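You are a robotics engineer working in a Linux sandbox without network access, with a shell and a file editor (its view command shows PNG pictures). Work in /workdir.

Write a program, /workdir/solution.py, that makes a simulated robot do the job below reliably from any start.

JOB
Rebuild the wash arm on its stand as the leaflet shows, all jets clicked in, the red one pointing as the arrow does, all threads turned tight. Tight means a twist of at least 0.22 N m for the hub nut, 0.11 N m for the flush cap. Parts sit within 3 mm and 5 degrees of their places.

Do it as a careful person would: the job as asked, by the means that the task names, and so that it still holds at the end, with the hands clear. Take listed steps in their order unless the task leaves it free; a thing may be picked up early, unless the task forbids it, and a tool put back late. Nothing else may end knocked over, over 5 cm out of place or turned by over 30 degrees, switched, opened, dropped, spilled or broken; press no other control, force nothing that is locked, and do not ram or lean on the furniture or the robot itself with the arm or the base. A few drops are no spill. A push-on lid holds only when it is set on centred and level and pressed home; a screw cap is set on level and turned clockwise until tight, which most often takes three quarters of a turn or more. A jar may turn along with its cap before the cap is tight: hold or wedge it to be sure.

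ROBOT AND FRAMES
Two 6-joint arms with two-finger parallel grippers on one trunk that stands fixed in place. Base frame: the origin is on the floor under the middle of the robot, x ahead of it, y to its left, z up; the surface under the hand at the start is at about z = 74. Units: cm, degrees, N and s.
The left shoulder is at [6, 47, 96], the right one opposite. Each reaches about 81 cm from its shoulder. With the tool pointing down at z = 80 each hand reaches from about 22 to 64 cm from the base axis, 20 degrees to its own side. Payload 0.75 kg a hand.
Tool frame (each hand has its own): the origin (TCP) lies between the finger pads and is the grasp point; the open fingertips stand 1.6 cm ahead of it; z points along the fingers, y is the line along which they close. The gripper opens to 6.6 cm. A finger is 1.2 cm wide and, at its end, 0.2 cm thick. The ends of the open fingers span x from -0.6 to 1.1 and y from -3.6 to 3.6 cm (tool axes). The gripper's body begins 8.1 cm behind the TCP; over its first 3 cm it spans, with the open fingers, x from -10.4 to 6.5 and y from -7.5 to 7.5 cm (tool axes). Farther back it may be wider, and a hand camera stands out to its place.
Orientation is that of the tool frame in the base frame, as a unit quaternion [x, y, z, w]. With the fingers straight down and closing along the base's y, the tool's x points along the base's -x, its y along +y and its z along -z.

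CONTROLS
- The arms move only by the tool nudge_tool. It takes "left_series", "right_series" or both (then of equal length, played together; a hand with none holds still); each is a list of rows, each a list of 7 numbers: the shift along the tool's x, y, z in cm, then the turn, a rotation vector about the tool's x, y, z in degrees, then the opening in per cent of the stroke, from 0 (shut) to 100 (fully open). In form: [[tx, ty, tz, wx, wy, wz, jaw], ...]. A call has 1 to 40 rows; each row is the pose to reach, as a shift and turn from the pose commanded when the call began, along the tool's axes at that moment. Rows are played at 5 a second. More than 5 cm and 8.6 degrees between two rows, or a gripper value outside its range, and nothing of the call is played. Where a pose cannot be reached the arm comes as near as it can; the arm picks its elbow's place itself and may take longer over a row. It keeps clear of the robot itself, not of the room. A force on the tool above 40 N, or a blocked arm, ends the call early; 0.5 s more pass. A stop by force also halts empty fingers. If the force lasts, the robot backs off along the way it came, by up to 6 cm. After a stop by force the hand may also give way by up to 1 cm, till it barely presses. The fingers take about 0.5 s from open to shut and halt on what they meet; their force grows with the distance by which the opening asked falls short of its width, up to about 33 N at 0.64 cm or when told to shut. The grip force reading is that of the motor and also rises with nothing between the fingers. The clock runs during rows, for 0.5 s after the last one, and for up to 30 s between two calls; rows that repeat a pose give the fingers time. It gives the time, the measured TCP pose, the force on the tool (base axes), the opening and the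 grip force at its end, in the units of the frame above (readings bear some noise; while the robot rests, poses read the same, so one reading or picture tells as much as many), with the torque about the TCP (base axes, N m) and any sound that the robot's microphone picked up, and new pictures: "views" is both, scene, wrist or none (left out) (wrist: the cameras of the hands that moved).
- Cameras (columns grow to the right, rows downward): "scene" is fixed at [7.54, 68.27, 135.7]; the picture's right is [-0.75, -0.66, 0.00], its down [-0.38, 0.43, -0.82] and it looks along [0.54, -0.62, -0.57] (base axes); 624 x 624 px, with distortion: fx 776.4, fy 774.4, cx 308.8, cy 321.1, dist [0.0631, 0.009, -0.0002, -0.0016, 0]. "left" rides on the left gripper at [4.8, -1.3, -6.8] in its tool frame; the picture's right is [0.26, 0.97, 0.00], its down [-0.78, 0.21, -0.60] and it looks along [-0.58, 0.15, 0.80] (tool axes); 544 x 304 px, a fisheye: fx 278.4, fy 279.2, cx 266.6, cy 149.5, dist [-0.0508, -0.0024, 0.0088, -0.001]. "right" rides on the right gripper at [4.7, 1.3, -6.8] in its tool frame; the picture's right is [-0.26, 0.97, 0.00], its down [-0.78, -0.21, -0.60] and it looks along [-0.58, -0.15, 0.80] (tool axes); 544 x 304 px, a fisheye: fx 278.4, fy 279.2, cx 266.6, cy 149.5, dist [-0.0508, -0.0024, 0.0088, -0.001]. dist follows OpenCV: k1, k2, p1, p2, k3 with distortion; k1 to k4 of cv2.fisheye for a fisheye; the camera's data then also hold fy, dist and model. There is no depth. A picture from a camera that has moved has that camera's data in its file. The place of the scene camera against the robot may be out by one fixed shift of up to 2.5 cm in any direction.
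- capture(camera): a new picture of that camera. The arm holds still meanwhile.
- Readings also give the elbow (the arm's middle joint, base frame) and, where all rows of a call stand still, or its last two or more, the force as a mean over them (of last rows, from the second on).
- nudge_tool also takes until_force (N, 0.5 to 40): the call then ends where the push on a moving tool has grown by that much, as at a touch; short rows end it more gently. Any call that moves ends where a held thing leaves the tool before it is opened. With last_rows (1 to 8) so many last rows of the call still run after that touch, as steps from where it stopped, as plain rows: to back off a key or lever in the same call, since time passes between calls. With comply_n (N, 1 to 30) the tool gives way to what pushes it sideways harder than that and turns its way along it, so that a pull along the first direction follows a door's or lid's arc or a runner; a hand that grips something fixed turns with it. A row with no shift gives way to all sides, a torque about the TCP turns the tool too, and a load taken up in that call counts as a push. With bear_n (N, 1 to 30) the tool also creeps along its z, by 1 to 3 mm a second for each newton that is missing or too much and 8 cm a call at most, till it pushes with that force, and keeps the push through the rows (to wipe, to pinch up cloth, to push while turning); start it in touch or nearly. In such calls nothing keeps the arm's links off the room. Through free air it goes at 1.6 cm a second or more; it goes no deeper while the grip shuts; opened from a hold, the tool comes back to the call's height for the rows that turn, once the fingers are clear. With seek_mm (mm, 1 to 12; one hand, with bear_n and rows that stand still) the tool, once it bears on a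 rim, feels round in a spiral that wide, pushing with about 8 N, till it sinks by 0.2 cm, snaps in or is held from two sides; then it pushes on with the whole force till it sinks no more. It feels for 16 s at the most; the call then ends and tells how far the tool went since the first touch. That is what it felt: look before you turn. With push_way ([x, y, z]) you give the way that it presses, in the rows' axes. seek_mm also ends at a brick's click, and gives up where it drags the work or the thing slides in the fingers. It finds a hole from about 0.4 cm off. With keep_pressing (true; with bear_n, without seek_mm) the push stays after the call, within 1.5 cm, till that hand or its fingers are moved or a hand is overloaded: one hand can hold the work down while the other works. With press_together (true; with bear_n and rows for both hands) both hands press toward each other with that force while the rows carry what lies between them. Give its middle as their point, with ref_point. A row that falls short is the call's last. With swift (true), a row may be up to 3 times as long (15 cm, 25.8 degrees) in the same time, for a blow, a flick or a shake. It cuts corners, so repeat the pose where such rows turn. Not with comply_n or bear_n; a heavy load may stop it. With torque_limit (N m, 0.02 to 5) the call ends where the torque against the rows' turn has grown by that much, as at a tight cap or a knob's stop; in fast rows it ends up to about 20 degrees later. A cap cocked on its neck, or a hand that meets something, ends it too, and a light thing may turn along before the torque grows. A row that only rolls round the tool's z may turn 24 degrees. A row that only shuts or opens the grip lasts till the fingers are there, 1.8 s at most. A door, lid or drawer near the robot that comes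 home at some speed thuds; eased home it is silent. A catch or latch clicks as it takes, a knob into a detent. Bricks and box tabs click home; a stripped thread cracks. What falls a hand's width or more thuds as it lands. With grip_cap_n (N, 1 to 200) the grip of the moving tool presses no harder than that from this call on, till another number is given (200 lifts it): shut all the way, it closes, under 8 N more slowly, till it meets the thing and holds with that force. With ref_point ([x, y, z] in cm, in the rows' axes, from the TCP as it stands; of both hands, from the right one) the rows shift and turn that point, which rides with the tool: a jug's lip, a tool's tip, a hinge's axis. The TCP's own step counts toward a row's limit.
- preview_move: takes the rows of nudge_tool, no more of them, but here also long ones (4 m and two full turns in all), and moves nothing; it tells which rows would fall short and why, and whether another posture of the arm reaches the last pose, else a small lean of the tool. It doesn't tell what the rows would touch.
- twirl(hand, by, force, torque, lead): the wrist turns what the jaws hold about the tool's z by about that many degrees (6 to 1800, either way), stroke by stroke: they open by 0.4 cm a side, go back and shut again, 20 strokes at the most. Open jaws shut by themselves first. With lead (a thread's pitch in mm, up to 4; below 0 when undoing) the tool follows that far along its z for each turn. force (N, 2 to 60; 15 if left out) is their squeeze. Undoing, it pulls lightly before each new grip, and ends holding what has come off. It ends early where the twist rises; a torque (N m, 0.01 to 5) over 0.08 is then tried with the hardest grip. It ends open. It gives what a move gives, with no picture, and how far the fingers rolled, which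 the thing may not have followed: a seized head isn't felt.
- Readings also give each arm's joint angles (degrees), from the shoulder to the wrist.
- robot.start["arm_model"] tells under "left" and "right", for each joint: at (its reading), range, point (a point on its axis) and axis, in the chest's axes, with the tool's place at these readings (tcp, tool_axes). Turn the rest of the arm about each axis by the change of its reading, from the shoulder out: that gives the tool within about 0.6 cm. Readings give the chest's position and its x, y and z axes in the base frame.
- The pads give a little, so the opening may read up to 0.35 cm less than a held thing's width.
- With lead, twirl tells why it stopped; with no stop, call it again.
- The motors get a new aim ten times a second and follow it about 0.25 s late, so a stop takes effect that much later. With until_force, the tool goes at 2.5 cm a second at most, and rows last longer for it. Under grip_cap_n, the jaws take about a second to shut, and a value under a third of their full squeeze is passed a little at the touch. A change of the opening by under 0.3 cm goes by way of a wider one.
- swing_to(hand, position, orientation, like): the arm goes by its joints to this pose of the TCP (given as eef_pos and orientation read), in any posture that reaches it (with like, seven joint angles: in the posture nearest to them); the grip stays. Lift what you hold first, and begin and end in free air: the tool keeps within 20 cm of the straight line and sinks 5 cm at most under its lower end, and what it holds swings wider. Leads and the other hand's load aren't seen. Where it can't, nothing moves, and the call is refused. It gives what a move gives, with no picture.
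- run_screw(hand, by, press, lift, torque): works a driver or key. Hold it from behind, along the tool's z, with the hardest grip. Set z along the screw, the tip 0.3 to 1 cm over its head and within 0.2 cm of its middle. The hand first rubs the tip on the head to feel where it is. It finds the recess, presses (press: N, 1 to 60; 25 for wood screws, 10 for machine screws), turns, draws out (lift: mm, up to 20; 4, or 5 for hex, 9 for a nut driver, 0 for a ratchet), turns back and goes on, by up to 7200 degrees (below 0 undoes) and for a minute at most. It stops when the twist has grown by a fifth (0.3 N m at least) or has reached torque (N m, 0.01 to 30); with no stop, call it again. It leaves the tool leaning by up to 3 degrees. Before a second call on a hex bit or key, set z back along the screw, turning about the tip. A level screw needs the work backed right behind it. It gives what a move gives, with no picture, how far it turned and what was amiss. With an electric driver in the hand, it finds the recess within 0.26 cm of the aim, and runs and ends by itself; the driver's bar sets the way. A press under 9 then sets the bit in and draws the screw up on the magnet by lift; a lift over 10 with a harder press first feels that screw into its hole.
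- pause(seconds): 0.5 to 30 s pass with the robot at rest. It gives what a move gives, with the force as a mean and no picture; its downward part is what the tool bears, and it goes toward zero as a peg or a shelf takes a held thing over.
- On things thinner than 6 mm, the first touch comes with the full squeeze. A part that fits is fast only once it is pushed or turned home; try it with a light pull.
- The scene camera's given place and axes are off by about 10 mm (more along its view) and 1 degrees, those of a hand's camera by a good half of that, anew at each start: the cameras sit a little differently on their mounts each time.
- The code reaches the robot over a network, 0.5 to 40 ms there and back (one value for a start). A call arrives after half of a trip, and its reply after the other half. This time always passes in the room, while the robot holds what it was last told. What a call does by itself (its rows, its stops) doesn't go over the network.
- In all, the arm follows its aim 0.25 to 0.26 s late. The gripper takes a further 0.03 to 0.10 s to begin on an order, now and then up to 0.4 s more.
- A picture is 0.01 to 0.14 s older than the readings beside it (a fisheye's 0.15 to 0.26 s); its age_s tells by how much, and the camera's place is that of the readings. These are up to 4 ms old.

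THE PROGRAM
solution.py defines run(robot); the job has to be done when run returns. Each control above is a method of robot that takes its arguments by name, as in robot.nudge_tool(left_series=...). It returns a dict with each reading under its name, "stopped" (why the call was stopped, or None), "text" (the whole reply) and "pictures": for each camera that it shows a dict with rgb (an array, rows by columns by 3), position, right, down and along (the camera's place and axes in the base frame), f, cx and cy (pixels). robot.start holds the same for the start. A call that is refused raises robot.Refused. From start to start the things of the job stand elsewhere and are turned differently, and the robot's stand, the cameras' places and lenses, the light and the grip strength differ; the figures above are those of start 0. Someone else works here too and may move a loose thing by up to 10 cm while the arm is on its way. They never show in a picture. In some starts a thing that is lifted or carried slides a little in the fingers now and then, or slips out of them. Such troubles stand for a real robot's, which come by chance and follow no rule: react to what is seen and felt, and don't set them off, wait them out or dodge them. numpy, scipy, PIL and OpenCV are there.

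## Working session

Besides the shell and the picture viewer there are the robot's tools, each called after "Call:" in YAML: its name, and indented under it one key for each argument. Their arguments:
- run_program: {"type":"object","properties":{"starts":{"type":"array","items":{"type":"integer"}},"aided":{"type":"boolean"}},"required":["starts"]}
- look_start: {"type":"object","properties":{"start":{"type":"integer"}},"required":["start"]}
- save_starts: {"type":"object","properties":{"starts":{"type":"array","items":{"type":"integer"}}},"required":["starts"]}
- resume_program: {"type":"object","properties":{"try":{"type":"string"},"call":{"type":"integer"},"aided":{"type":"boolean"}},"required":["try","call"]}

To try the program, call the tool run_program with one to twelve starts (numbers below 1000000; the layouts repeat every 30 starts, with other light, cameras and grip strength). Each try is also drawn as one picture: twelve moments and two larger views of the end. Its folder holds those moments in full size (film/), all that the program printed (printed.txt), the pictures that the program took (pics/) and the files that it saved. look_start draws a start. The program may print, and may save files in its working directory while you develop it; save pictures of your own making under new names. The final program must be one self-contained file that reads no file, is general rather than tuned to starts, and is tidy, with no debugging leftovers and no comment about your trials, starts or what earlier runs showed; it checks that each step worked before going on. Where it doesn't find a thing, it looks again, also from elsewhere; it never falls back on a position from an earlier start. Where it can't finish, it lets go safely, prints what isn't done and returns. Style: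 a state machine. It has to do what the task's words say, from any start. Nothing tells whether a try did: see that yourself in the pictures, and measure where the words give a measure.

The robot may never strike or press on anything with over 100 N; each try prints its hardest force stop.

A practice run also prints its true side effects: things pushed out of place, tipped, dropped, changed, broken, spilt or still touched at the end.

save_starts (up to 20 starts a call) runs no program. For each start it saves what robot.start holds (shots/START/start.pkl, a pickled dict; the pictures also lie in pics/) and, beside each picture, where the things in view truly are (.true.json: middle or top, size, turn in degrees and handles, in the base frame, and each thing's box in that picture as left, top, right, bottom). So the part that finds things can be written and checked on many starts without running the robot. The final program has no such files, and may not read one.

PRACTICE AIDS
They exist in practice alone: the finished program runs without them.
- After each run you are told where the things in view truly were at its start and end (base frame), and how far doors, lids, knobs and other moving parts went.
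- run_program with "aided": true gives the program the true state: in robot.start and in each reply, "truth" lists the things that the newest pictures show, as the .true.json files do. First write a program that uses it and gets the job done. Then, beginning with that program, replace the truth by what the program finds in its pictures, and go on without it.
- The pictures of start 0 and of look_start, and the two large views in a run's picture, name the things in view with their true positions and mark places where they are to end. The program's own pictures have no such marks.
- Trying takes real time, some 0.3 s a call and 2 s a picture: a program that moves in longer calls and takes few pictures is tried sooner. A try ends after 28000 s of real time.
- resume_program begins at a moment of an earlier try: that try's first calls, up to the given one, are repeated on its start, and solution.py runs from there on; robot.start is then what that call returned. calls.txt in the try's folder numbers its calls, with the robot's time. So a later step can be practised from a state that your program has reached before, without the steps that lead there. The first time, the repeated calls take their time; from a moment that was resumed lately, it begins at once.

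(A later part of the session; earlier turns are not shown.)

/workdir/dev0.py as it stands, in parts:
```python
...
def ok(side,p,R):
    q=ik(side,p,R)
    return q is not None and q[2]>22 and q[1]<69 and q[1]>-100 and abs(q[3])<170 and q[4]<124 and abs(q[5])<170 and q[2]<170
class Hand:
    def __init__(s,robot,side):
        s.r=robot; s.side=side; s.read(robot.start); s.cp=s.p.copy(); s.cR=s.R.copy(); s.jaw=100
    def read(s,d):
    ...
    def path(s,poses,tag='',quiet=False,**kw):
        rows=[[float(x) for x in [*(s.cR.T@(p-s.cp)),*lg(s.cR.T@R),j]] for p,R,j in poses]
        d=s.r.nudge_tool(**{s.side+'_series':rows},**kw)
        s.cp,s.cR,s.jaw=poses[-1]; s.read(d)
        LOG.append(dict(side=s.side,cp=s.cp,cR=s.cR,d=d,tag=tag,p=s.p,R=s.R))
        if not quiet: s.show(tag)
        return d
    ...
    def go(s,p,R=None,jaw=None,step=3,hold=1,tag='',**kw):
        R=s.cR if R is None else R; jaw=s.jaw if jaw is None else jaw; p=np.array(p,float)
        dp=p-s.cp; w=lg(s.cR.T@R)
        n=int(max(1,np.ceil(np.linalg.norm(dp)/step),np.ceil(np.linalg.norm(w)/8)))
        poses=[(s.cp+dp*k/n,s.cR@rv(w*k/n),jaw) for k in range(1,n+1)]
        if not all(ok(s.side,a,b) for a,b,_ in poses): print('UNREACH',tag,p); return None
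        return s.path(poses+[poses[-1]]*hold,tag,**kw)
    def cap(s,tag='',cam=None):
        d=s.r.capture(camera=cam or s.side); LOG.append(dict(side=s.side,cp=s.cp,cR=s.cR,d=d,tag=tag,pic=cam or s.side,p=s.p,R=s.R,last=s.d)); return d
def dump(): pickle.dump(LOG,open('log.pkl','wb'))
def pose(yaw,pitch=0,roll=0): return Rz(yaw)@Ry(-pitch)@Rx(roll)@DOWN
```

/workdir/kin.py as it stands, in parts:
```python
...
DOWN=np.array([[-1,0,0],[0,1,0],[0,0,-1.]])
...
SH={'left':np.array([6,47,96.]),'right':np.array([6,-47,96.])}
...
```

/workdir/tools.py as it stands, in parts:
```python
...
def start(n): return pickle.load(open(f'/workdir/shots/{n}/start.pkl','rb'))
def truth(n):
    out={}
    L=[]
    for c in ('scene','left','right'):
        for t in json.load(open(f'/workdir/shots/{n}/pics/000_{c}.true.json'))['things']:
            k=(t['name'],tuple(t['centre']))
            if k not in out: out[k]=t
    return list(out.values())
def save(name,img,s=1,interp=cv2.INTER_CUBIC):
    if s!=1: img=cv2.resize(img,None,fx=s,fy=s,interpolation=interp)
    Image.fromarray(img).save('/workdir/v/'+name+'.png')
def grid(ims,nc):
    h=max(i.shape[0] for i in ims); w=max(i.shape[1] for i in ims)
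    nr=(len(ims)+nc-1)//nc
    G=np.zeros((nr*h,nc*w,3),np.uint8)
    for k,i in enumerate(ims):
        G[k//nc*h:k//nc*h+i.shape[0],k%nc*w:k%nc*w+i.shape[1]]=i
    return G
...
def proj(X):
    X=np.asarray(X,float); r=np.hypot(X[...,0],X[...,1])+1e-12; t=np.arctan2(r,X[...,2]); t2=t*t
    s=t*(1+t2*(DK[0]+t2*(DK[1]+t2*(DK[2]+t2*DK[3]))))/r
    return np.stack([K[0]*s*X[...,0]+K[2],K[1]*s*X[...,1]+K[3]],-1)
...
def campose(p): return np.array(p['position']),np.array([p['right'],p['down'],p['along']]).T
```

View /workdir/v/a.png

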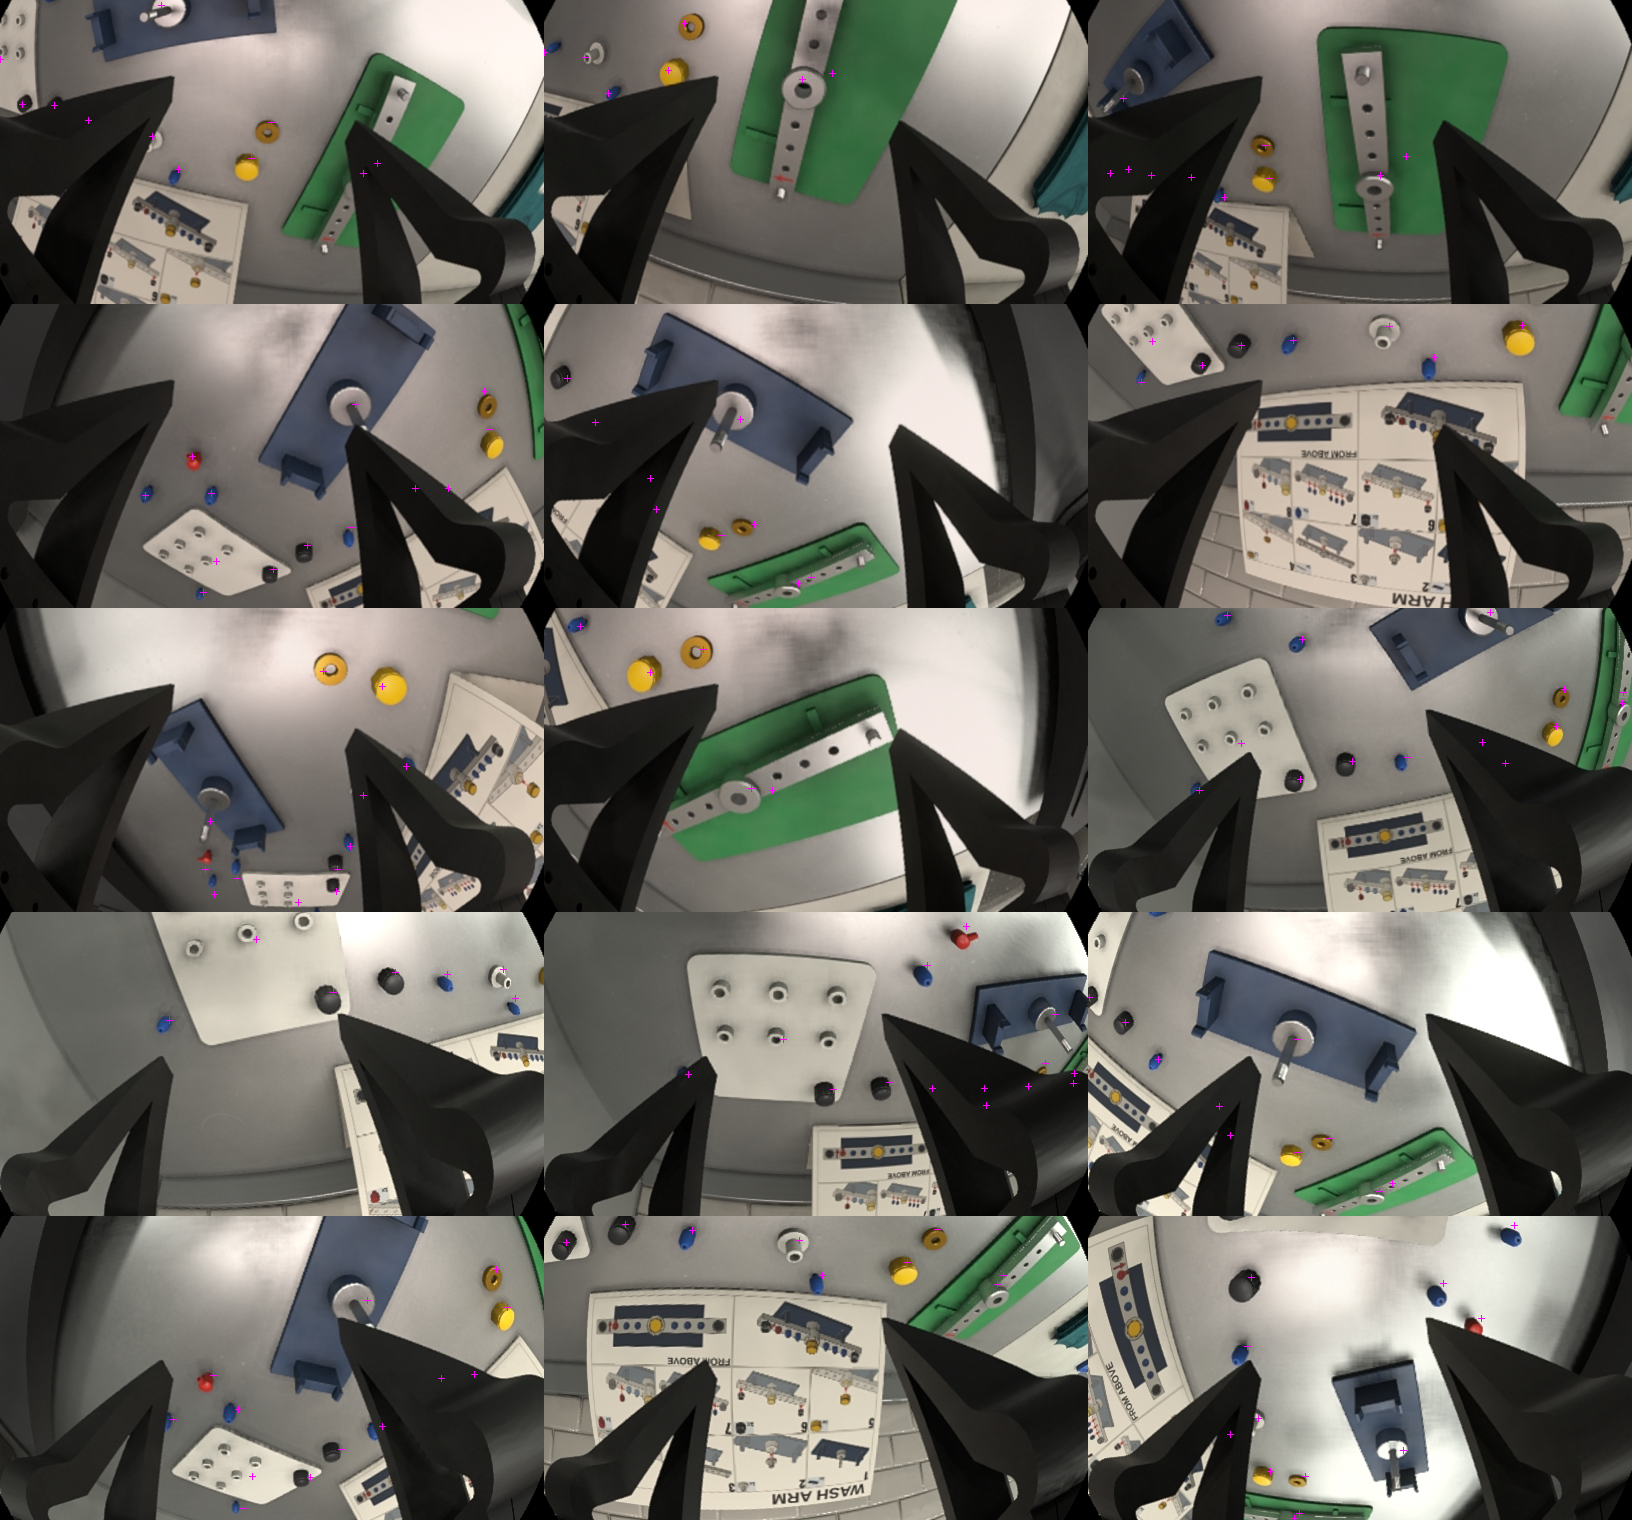

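```bash
cd /workdir; cat > an1.py <<'E'
from tools import *; from kin import *
from scipy.optimize import least_squares
np.set_printoptions(precision=2,suppress=True,linewidth=200)
def blobs(rgb):
    f=cv2.GaussianBlur(rgb.astype(np.float32),(0,0),0.7); r,g,b=f[...,0],f[...,1],f[...,2]
    M={'spray jet':(b-r>0.55*b)&(b>45),'drive jet':(r-g>0.5*r)&(r>50)&(g-b<0.2*r),'hub nut':(r-b>0.55*r)&(g>0.55*r)&(r>50),'thrust washer':(r-b>0.55*r)&(g>0.5*r)&(r>30),'flush cap':(f.max(2)<62)&(f.max(2)-f.min(2)<12)}
    out={}
    for k,m in M.items():
        m=m.astype(np.uint8); cs,_=cv2.findContours(m,cv2.RETR_EXTERNAL,cv2.CHAIN_APPROX_NONE); out[k]=[]
        for c in cs:
            h=cv2.convexHull(c); mo=cv2.moments(h)
            x,y,w,hh=cv2.boundingRect(c)
            if mo['m00']>25 and mo['m00']<2500 and x>0 and y>0 and x+w<544 and y+hh<304: out[k].append((mo['m10']/mo['m00'],mo['m01']/mo['m00'],mo['m00']))
    return out
def mount(side):
    s=1 if side=='right' else -1
    R=np.array([[-0.2555*s,-0.776,-0.5767],[0.9668,-0.205*s,-0.1523*s],[0,-0.5965,0.8026]]); u,_,v=np.linalg.svd(R)
    return np.array([4.79,1.25*s,-6.79]),u@v
def gather(n,side):
    L=pickle.load(open(f'runs/004_start{n}/log.pkl','rb')); T=truth(n); D=[]
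    for l in L:
        if l['tag']!='cal' or l['side']!=side: continue
        p=l['d']['pictures'][side]; c,R=campose(p); B=blobs(p['rgb']); X=[];U=[]
        fm=cv2.dilate(((p['rgb'].max(2)<45)).astype(np.uint8),np.ones((5,5)))
        n_,lab,st,_=cv2.connectedComponentsWithStats(fm); fm=np.isin(lab,[i for i in range(1,n_) if st[i,4]>4000])
        dist=cv2.distanceTransform((~fm).astype(np.uint8),cv2.DIST_L2,3)
        for t in T:
            if t['name'] not in B or not B[t['name']] or t['tilt']>30: continue
            P=np.array(t['centre'])+([0,0,0.15] if 'jet' in t['name'] else 0)
            u=proj(R.T@(P-c)); b=np.array(B[t['name']]); dd=np.hypot(*(b[:,:2]-u).T); k=dd.argmin()
            if dd[k]<24 and dist[int(b[k,1]),int(b[k,0])]>np.sqrt(b[k,2])*.7: X.append(P);U.append(b[k,:2])
        mp,mR=mount(side); tR=R@mR.T; tp=c-tR@mp
        D.append(dict(X=np.array(X).reshape(-1,3),U=np.array(U).reshape(-1,2),q=ik(side,tp,tR),p=tp,R=tR,qc=ik(side,l['cp'],l['cR'])))
    return D
def grav(side,q):
    p,R,P,A=fk(side,q,True)
    C=[(P[1]+P[2])/2,(P[2]+P[4])/2,P[4]+R[:,2]*7]; m=[0.8,0.7,0.9]; tau=np.zeros(6)
    for c,mm,last in zip(C,m,(1,2,5)):
        for j in range(last+1): tau[j]+=np.cross(c-P[j],[0,0,-9.8*mm])@A[j]/100
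    return tau
if __name__=='__main__':
  for n in (0,6,14):
    for side in ('left','right'):
        D=gather(n,side); mp,mR=mount(side)
        for d in D: d['g']=grav(side,d['q'])
        def model(x,d):
            p,R=fk(side,d['q']+x[:6]+x[12:18]*d['g']); 
            p=SH[side]+rv(x[18:21])@(p-SH[side])+x[21:24]; R=rv(x[18:21])@R
            return p,R
        for name,sig in (('off',[2]*6+[.5]*3+[.6]*3+[1e-4]*12),('off+g',[2]*6+[.5]*3+[.6]*3+[.3,.3,.3,2,2,2]+[1e-4]*6),('all',[2]*6+[.5]*3+[.6]*3+[.3,.3,.3,2,2,2]+[.5]*6)):
            sig=np.array(sig)
            def res(z):
                x=z*sig; r=[]
                for d in D:
                    p,R=model(x,d); c=p+R@(mp+x[6:9]); Rc=R@rv(x[9:12])@mR
                    r.append((proj((d['X']-c)@Rc)-d['U']).ravel())
                return np.r_[np.concatenate(r),z]
            o=least_squares(res,np.zeros(24),loss='soft_l1'); x=o.x*sig; r=o.fun[:-24]
            print(n,side,name,len(r)//2,'med',np.median(abs(r)).round(2),'q',x[:6],'cam',x[6:12],'g',x[12:18],'b',x[18:])
        e=np.array([np.r_[model(x,d)[0]-d['p'],lg(model(x,d)[1]@d['R'].T)] for d in D]); print('  err mean',e.mean(0),'sd',e.std(0))
E
python3 an1.py
```

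```text
0 left off 47 med 0.66 q [ 0.9   0.74 -1.07 -1.13  2.52  5.02] cam [ 0.37 -0.42 -1.36 -0.21  0.27  0.21] g [-0. -0. -0.  0. -0.  0.] b [ 0. -0.  0.  0. -0.  0.]
0 left off+g 47 med 0.49 q [ 1.06  2.55 -1.11 -1.31  3.08  5.28] cam [ 0.54 -0.31 -1.68 -0.    0.02  0.2 ] g [ 0.   -0.11 -0.27  1.91 -0.82  0.  ] b [ 0. -0.  0.  0.  0.  0.]
0 left all 47 med 0.27 q [ 0.51  0.51 -0.16 -1.34  2.52  4.85] cam [ 0.51 -0.34 -1.08 -0.04  0.15  0.2 ] g [-0.   -0.05 -0.06  0.85  0.42 -0.  ] b [ 0.25 -0.03  0.03  0.62 -0.01  0.3 ]
  err mean [ 0.12  0.48  0.19  0.98  2.36 -3.94] sd [0.15 0.16 0.16 0.99 0.4  0.43]
0 right off 64 med 0.59 q [-0.82  0.25 -0.25  1.7   0.88  2.38] cam [-0.4  -0.66  0.36 -0.31 -0.4   0.19] g [ 0. -0. -0.  0. -0.  0.] b [-0. -0. -0.  0. -0. -0.]
0 right off+g 64 med 0.62 q [-0.91  0.71  0.18  1.83  1.33  2.24] cam [-0.36 -0.66  0.31 -0.27 -0.46  0.18] g [-0.   -0.01 -0.28  1.85 -0.3   0.  ] b [-0. -0.  0.  0. -0. -0.]
0 right all 64 med 0.42 q [-0.36 -0.51  0.45  1.8   1.    2.63] cam [-0.37 -0.56  0.4  -0.08 -0.39  0.19] g [-0.    0.03 -0.09  0.3  -0.01 -0.  ] b [ 0.22 -0.08 -0.02  0.45 -0.33 -0.44]
  err mean [ 0.01 -0.38 -0.12  1.11  1.76 -3.32] sd [0.07 0.13 0.08 0.52 0.27 0.22]
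6 left off 64 med 0.4 q [ 1.11 -0.2  -0.14 -2.73  1.33 -0.23] cam [ 0.11  0.25 -0.03  0.44 -0.36 -0.05] g [ 0. -0. -0.  0. -0. -0.] b [-0.  0.  0.  0.  0. -0.]
6 left off+g 64 med 0.36 q [ 1.23  0.17 -0.7  -2.83  1.55 -0.06] cam [ 0.12  0.24 -0.07  0.41 -0.38 -0.04] g [-0.   -0.03  0.08  2.05 -0.4   0.  ] b [-0.  0.  0.  0.  0. -0.]
6 left all 64 med 0.28 q [ 0.73 -0.26 -0.34 -2.71  1.57 -0.34] cam [ 0.1   0.2   0.    0.35 -0.34 -0.06] g [-0.    0.02  0.05  0.62 -0.02 -0.  ] b [-0.49  0.2   0.04  0.5   0.36 -0.11]
  err mean [ 0.02  0.48  0.21 -1.65  2.82  1.61] sd [0.1  0.17 0.15 0.61 0.29 0.38]
6 right off 85 med 0.34 q [ 0.31  0.53 -0.58 -0.69  0.32 -0.74] cam [ 0.72  0.91  0.16  0.2  -0.22 -0.1 ] g [-0.  0. -0. -0.  0. -0.] b [-0. -0.  0. -0.  0. -0.]
6 right off+g 85 med 0.35 q [ 0.41  0.21 -0.15 -0.8   0.41 -0.62] cam [ 0.7   0.89  0.31  0.16 -0.2  -0.09] g [ 0.    0.02 -0.12 -0.75  0.75 -0.  ] b [-0. -0.  0.  0. -0. -0.]
6 right all 85 med 0.34 q [ 0.38  0.19 -0.23 -0.75  0.37 -0.64] cam [ 0.7   0.88  0.29  0.13 -0.21 -0.09] g [ 0.    0.02 -0.07 -0.58  0.6   0.  ] b [-0.06 -0.26  0.02 -0.03  0.03 -0.15]
  err mean [-0.05  0.14 -0.08 -0.84 -0.55  1.16] sd [0.05 0.02 0.06 0.14 0.18 0.09]
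14 left off 55 med 0.42 q [-0.24 -0.8   0.51 -0.83 -1.29 -0.91] cam [ 0.68 -0.03 -0.02  0.39 -0.08 -0.08] g [-0.  0.  0. -0.  0.  0.] b [-0.  0. -0. -0.  0.  0.]
14 left off+g 55 med 0.38 q [-0.26 -2.37  1.11 -0.81 -1.82 -0.95] cam [ 0.52 -0.13  0.17  0.17  0.22 -0.07] g [-0.    0.1   0.09 -0.41  0.44  0.  ] b [-0.  0. -0. -0.  0. -0.]
14 left all 55 med 0.18 q [ 0.21 -0.03 -0.41 -0.83 -1.47 -0.52] cam [ 0.53 -0.07 -0.25  0.25  0.1  -0.05] g [-0.   -0.01  0.03  0.56 -0.23  0.  ] b [-0.23  0.4   0.01 -0.55  0.17  0.1 ]
  err mean [-0.15 -0.3   0.24 -2.04 -0.4   0.86] sd [0.12 0.09 0.12 0.24 0.45 0.13]
14 right off 72 med 0.34 q [ 0.05  0.58 -0.51 -0.62  0.77  1.7 ] cam [-0.82 -0.28  0.31 -0.06 -0.27  0.13] g [-0. -0. -0. -0. -0.  0.] b [-0. -0.  0.  0.  0.  0.]
14 right off+g 72 med 0.23 q [-0.01  1.7   0.05 -0.52  0.9   1.67] cam [-0.76 -0.3  -0.08 -0.09 -0.38  0.13] g [ 0.   -0.05 -0.3  -1.48 -0.95  0.  ] b [-0. -0.  0.  0.  0.  0.]
14 right all 72 med 0.21 q [ 0.08  0.94  0.36 -0.37  0.53  1.71] cam [-0.75 -0.29  0.16 -0.08 -0.4   0.14] g [-0.   -0.02 -0.12 -1.17 -0.77 -0.  ] b [-0.05 -0.32  0.01  0.25  0.04  0.02]
  err mean [ 0.17 -0.13 -0.48 -1.    0.38 -1.54] sd [0.05 0.04 0.07 0.29 0.26 0.07]
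```

```bash
cd /workdir; cat >> dev0.py <<'E'
def things(robot): 
    return robot.start['truth']
def azim(side,p): return np.degrees(np.arctan2(p[1]-SH[side][1],p[0]-SH[side][0]))
E
sed -i 's/s.cR=s.R.copy(); s.jaw=100/s.cR=DOWN.copy(); s.jaw=100/' dev0.py
cat > solution.py <<'E'
import sys; sys.path.insert(0,'/workdir')
from dev0 import *
import io,contextlib
def run(robot):
  with open('out.txt','w') as f, contextlib.redirect_stdout(f):
    L=Hand(robot,'left'); R=Hand(robot,'right')
    R.go([30,-38,100],DOWN)
    def look(H,tag,P,views):
        P=np.array(P); a=azim(H.side,P)
        for dy,pit,dist in views:
            Rt=pose(a+dy,pit); p=P-Rt[:,2]*dist
            if not ok(H.side,p,Rt): print('skip',tag,dy,pit); continue
            H.go([*H.cp[:2],max(H.cp[2],88)],quiet=True)
            if H.go([*p[:2],max(p[2],88)],Rt,quiet=True) and H.go(p,Rt,hold=2,tag=tag): H.cap(tag)
    look(L,'washer',[54.5,16.4,74.4],[(0,0,4),(0,40,4.5)])
    look(L,'nut',[60.3,15.1,75.0],[(0,20,4),(0,45,4.5)])
    look(L,'bush',[59.8,1.2,75.5],[(0,30,4),(0,48,4)])
    look(L,'hub',[57.3,30.5,78],[(0,0,4),(-60,0,4),(-60,0,10),(0,45,5)])
    look(L,'end',[45,29.6,78],[(0,0,4),(0,45,5),(-60,0,4)])
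    look(L,'end2',[69,31.3,78],[(0,25,4),(-20,40,5)])
    look(L,'stand',[41.7,1.8,81],[(0,0,7),(0,0,12),(40,20,6)])
    L.go([*L.cp[:2],95]); L.go([30,38,98],pose(-20))
    look(R,'stand',[41.7,1.8,80],[(0,0,7),(0,0,12),(0,45,5),(-25,45,7)])
    look(R,'rest',[45,-6.5,78],[(0,0,5),(0,45,5),(50,20,5)])
    look(R,'jet',[35.4,-25,75.4],[(0,0,4),(0,45,3.5),(0,55,4)])
    look(R,'red',[36.3,-14.9,75.4],[(0,0,4),(0,45,3.5),(-50,30,3.5)])
    look(R,'cap',[58.6,-16.9,75.1],[(0,10,4),(0,45,4.5)])
    look(R,'leaf',[72,-12,80],[(-25,35,8),(-25,45,5)])
    R.go([*R.cp[:2]-[5,0],95])
    dump()
E
```

```text
(no output)
```

Call:
run_program:
  starts: [6]

```text
start 6: the program ran to its end; ended at 120 s after 96 calls; force stops 0; side effects: none; picture: runs/005_start6/film.png
truly, at the start (base frame, cm): service stand middle [41.7, 1.8, 78.7], turned -68.0 degrees; bearing bush middle [59.8, 1.2, 75.5], turned 66.0 degrees; wash arm middle [57.3, 30.5, 77.1], turned 4.0 degrees; thrust washer middle [54.5, 16.4, 74.4], turned -32.0 degrees; hub nut middle [60.3, 15.1, 75.0], turned 169.0 degrees; flush cap middle [58.6, -16.9, 75.1], turned 116.0 degrees; flush cap middle [59.2, -24.6, 75.9], turned 24.0 degrees; spray jet middle [59.6, -9.6, 75.4], turned -51.0 degrees; spray jet middle [35.4, -25.0, 75.4], turned 13.0 degrees; spray jet middle [41.3, -17.8, 75.4], turned -81.0 degrees; spray jet middle [57.8, -43.2, 75.4], turned 117.0 degrees; spray jet middle [64.8, 5.3, 75.4], turned 16.0 degrees; drive jet middle [36.3, -14.9, 75.4], turned -128.0 degrees; jet board middle [52.0, -31.0, 74.9], turned -90.0 degrees; arm board middle [56.7, 33.6, 74.7], turned -92.0 degrees
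truly, at the end (base frame, cm): service stand middle [41.7, 1.8, 78.7], turned -68.0 degrees; bearing bush middle [59.8, 1.2, 75.5], turned 66.0 degrees; wash arm middle [57.3, 30.5, 77.1], turned 4.0 degrees; thrust washer middle [54.5, 16.4, 74.4], turned -32.0 degrees; hub nut middle [60.3, 15.1, 75.0], turned 169.0 degrees; flush cap middle [58.6, -16.9, 75.1], turned 116.0 degrees; flush cap middle [59.2, -24.6, 75.9], turned 24.0 degrees; spray jet middle [59.6, -9.6, 75.4], turned -51.0 degrees; spray jet middle [35.4, -25.0, 75.4], turned 13.0 degrees; spray jet middle [41.3, -17.8, 75.4], turned -81.0 degrees; spray jet middle [64.8, 5.3, 75.4], turned 16.0 degrees; drive jet middle [36.3, -14.9, 75.4], turned -128.0 degrees; wash arm leaflet middle [78.1, -3.4, 87.3], turned -87.0 degrees; jet board middle [52.0, -31.0, 74.9], turned -90.0 degrees; arm board middle [56.7, 33.6, 74.7], turned -92.0 degrees
```

```bash
cd /workdir; grep -E "skip|UNRE" runs/005_start6/out.txt; python3 -c "
from tools import *
L=[l for l in pickle.load(open('runs/005_start6/log.pkl','rb')) if 'pic' in l]
print([(i,l['tag']) for i,l in enumerate(L)])
ims=[l['d']['pictures'][l['pic']]['rgb'] for l in L]
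save('a',grid(ims[:15],3)); save('b',grid(ims[15:],3))
"
```

```text
skip washer 0 40
skip nut 0 45
skip hub 0 45
skip end 0 45
skip stand 0 0
skip stand 0 0
skip rest 0 45
skip jet 0 45
skip jet 0 55
skip red 0 45
skip cap 0 45
skip leaf -25 35
[(0, 'washer'), (1, 'nut'), (2, 'bush'), (3, 'bush'), (4, 'hub'), (5, 'hub'), (6, 'hub'), (7, 'end'), (8, 'end'), (9, 'end2'), (10, 'end2'), (11, 'stand'), (12, 'stand'), (13, 'stand'), (14, 'stand'), (15, 'stand'), (16, 'rest'), (17, 'rest'), (18, 'jet'), (19, 'red'), (20, 'red'), (21, 'cap'), (22, 'leaf')]
```

View /workdir/v/a.png

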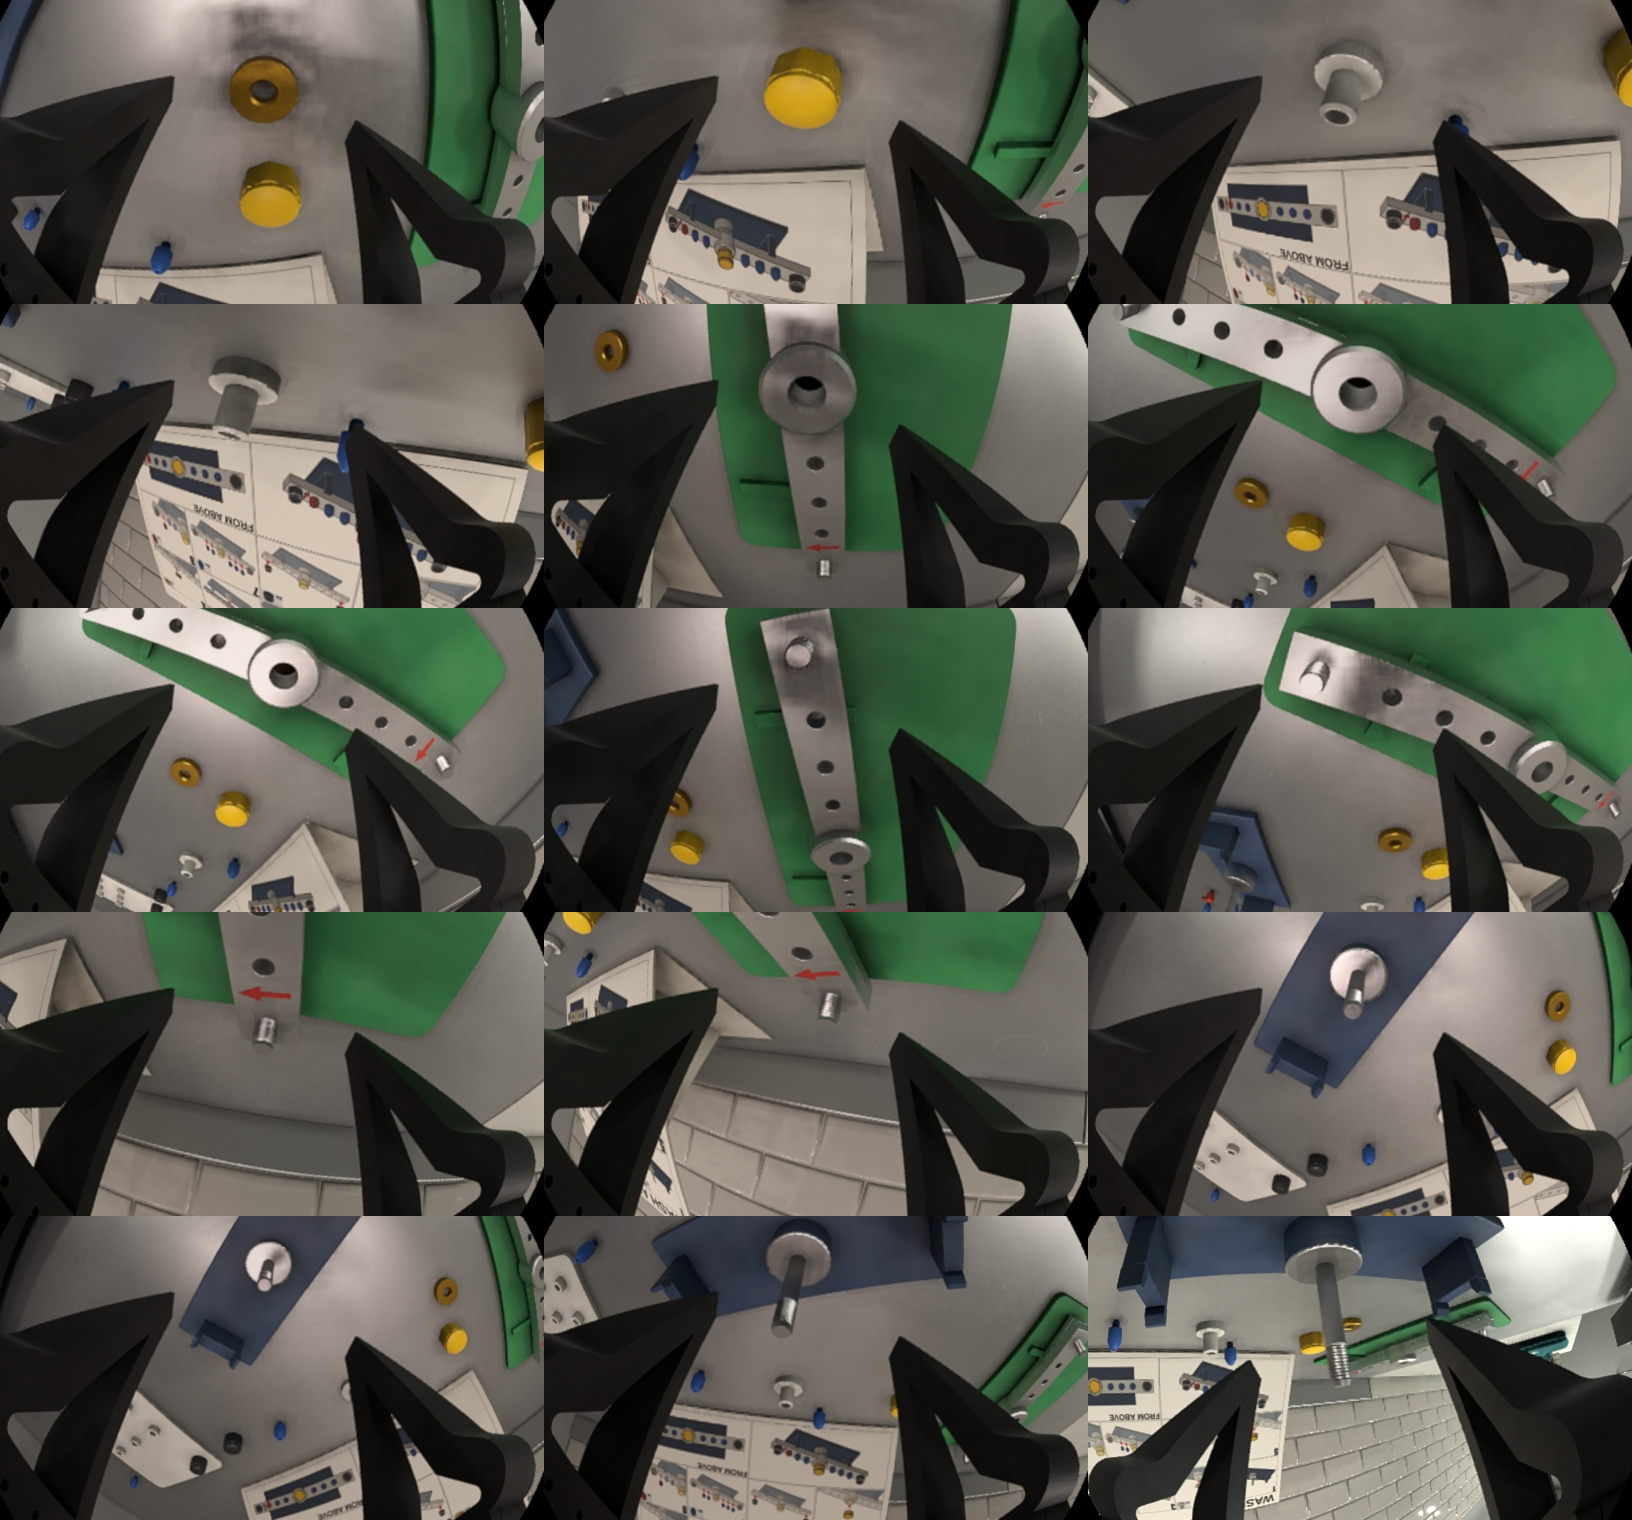

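View /workdir/v/b.png

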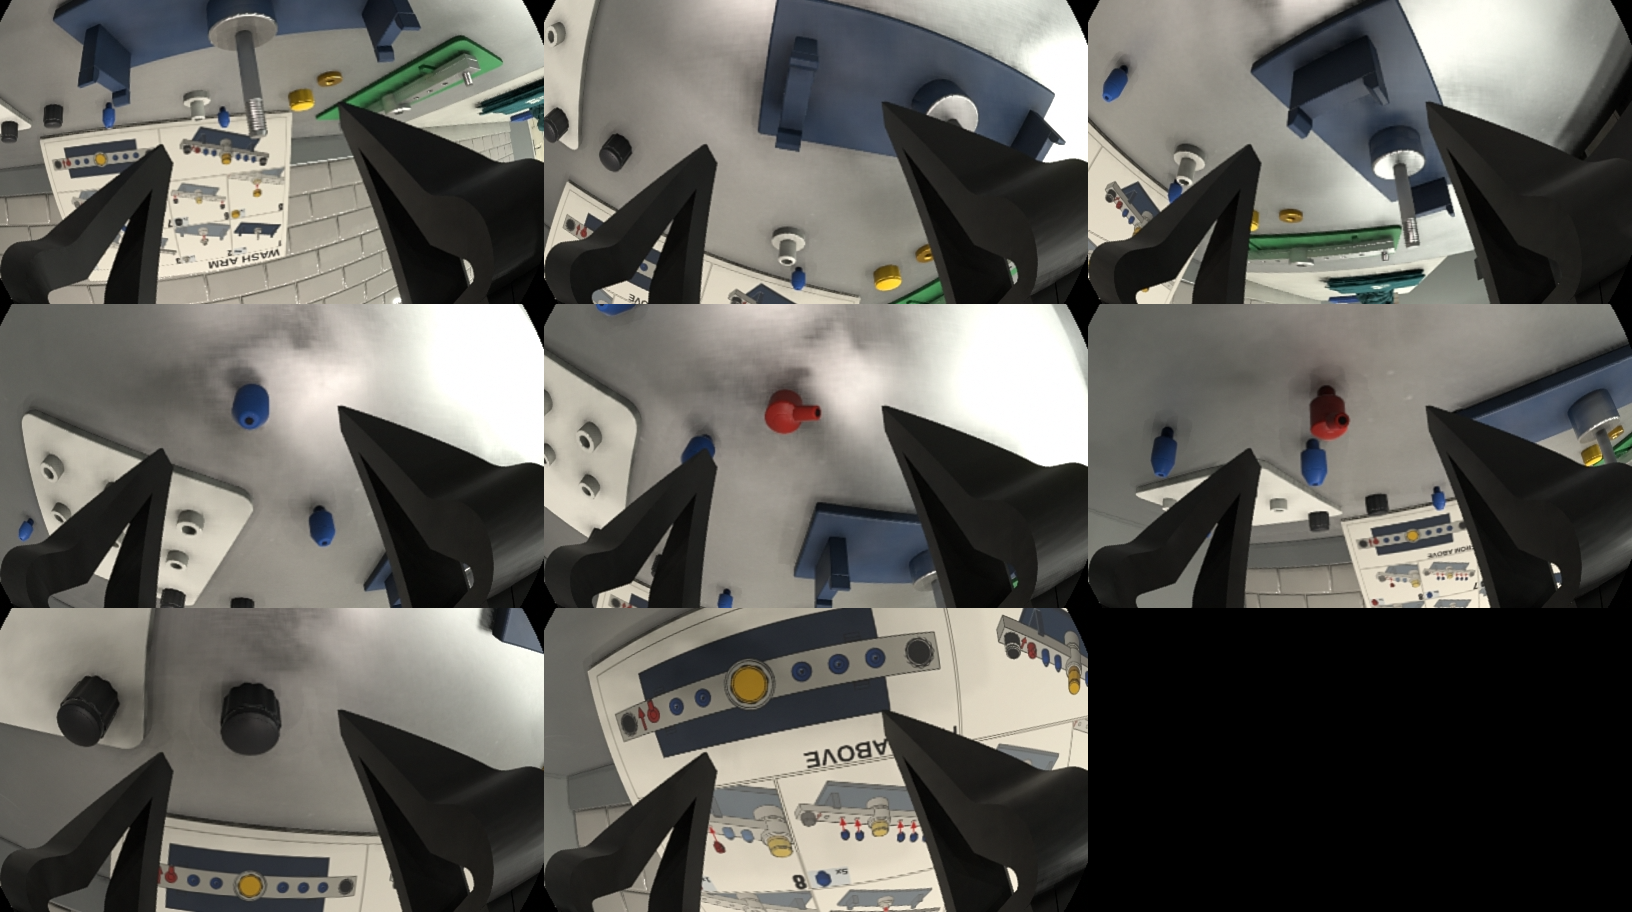

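```bash
cd /workdir; python3 -c "
from tools import *
L=[l for l in pickle.load(open('runs/005_start6/log.pkl','rb')) if 'pic' in l]
ims=[l['d']['pictures'][l['pic']]['rgb'] for l in L]
def cr(i,x,y,h=60,g=0.7):
    a=ims[i][max(0,y-h):y+h,max(0,x-h):x+h]; a=(255*(a/255.)**g).astype(np.uint8)[::-1,::-1]
    return cv2.resize(a,None,fx=200/h,fy=200/h,interpolation=cv2.INTER_CUBIC)
save('a',grid([cr(0,263,90,50),cr(1,260,88,50),cr(3,240,92,55),cr(2,260,85,50),cr(20,238,108,35),cr(20,75,148,35),cr(19,248,108,35),cr(18,250,104,35),cr(21,250,110,50,.5),cr(14,250,135,50),cr(9,262,100,50),cr(22,105,105,40)],4))
"
```

```text
(no output)
```

View /workdir/v/a.png

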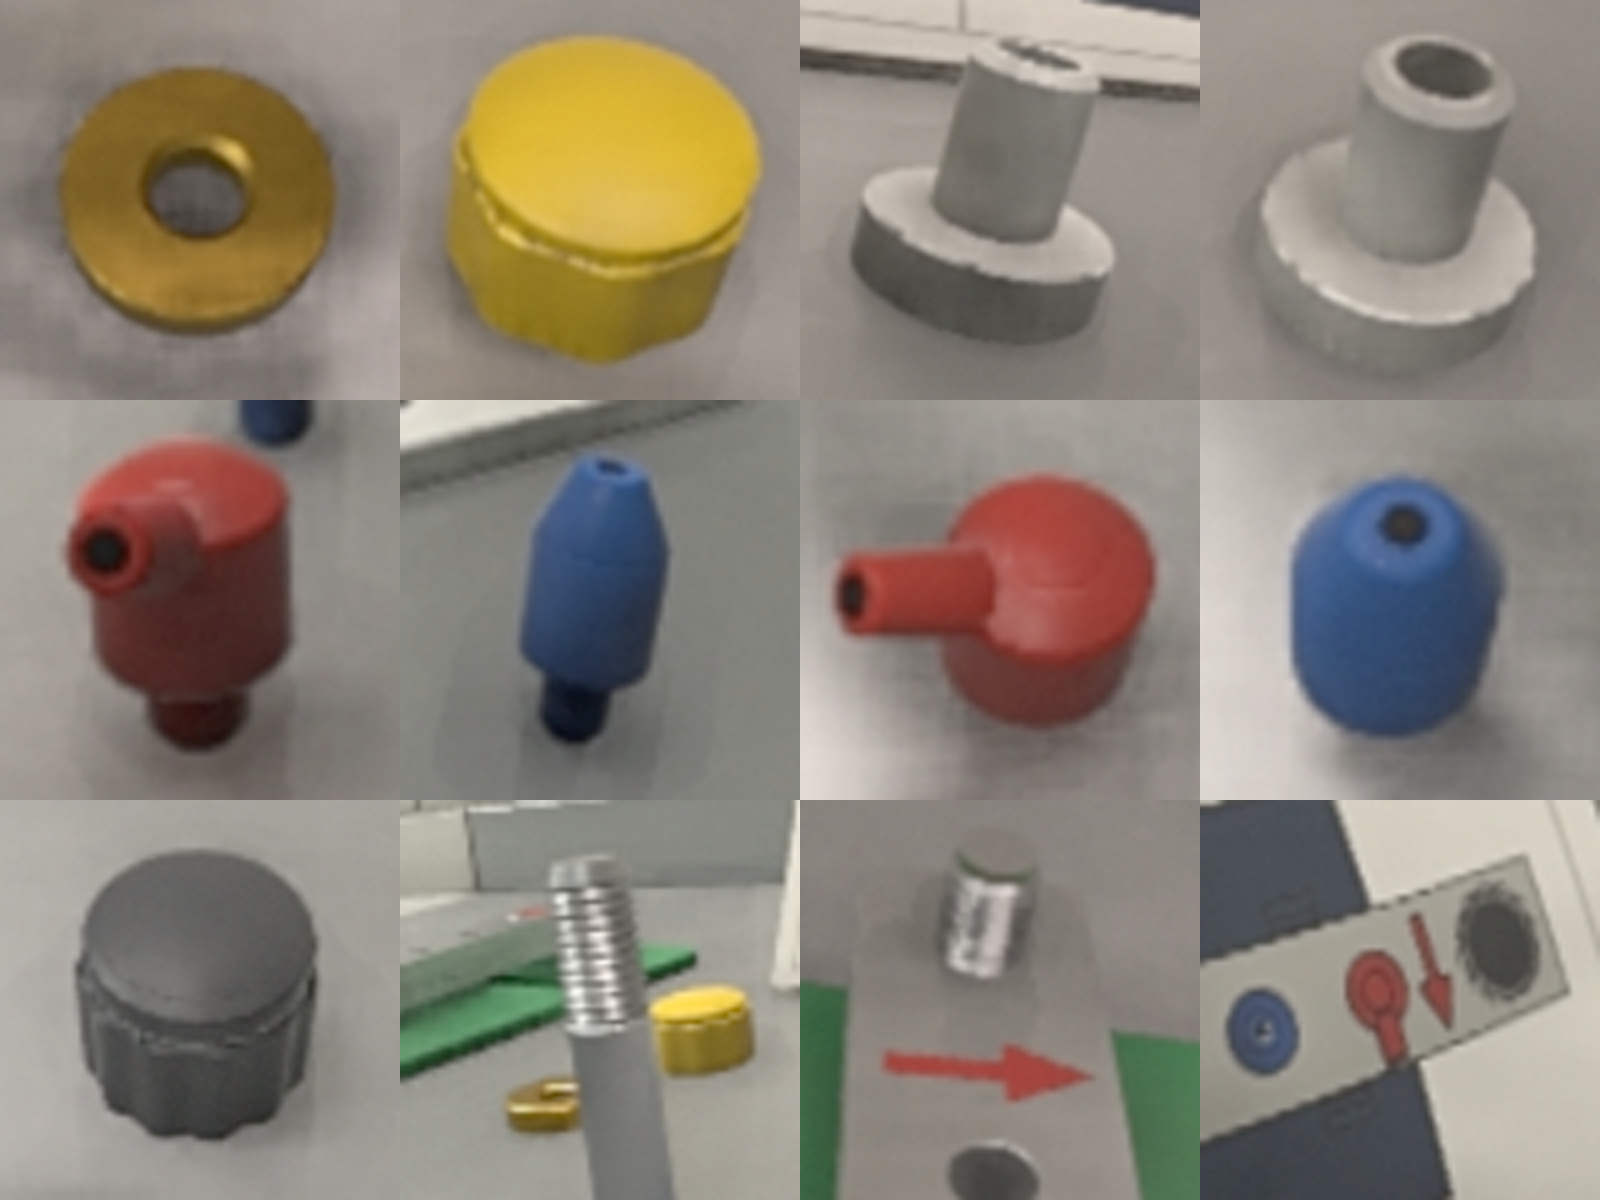

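```bash
cd /workdir; python3 -c "
from tools import *
L=[l for l in pickle.load(open('runs/004_start14/log.pkl','rb')) if l['tag']=='jaw']
ims=[l['d']['pictures'][l['pic']]['rgb'] for l in L]
print([l['last'][l['side']+'_gripper_width'] for l in L])
def g(a): return cv2.resize((255*np.clip(a/160.,0,1)**0.55).astype(np.uint8)[40:,90:450],None,fx=2.2,fy=2.2,interpolation=cv2.INTER_CUBIC)
save('a',grid([g(ims[i]) for i in (5,11,2,8)],2))
"
```

```text
[5.31, 3.99, 2.6, 1.31, 0.02, 6.61, 5.28, 3.99, 2.62, 1.3, 0.01, 6.61]
```

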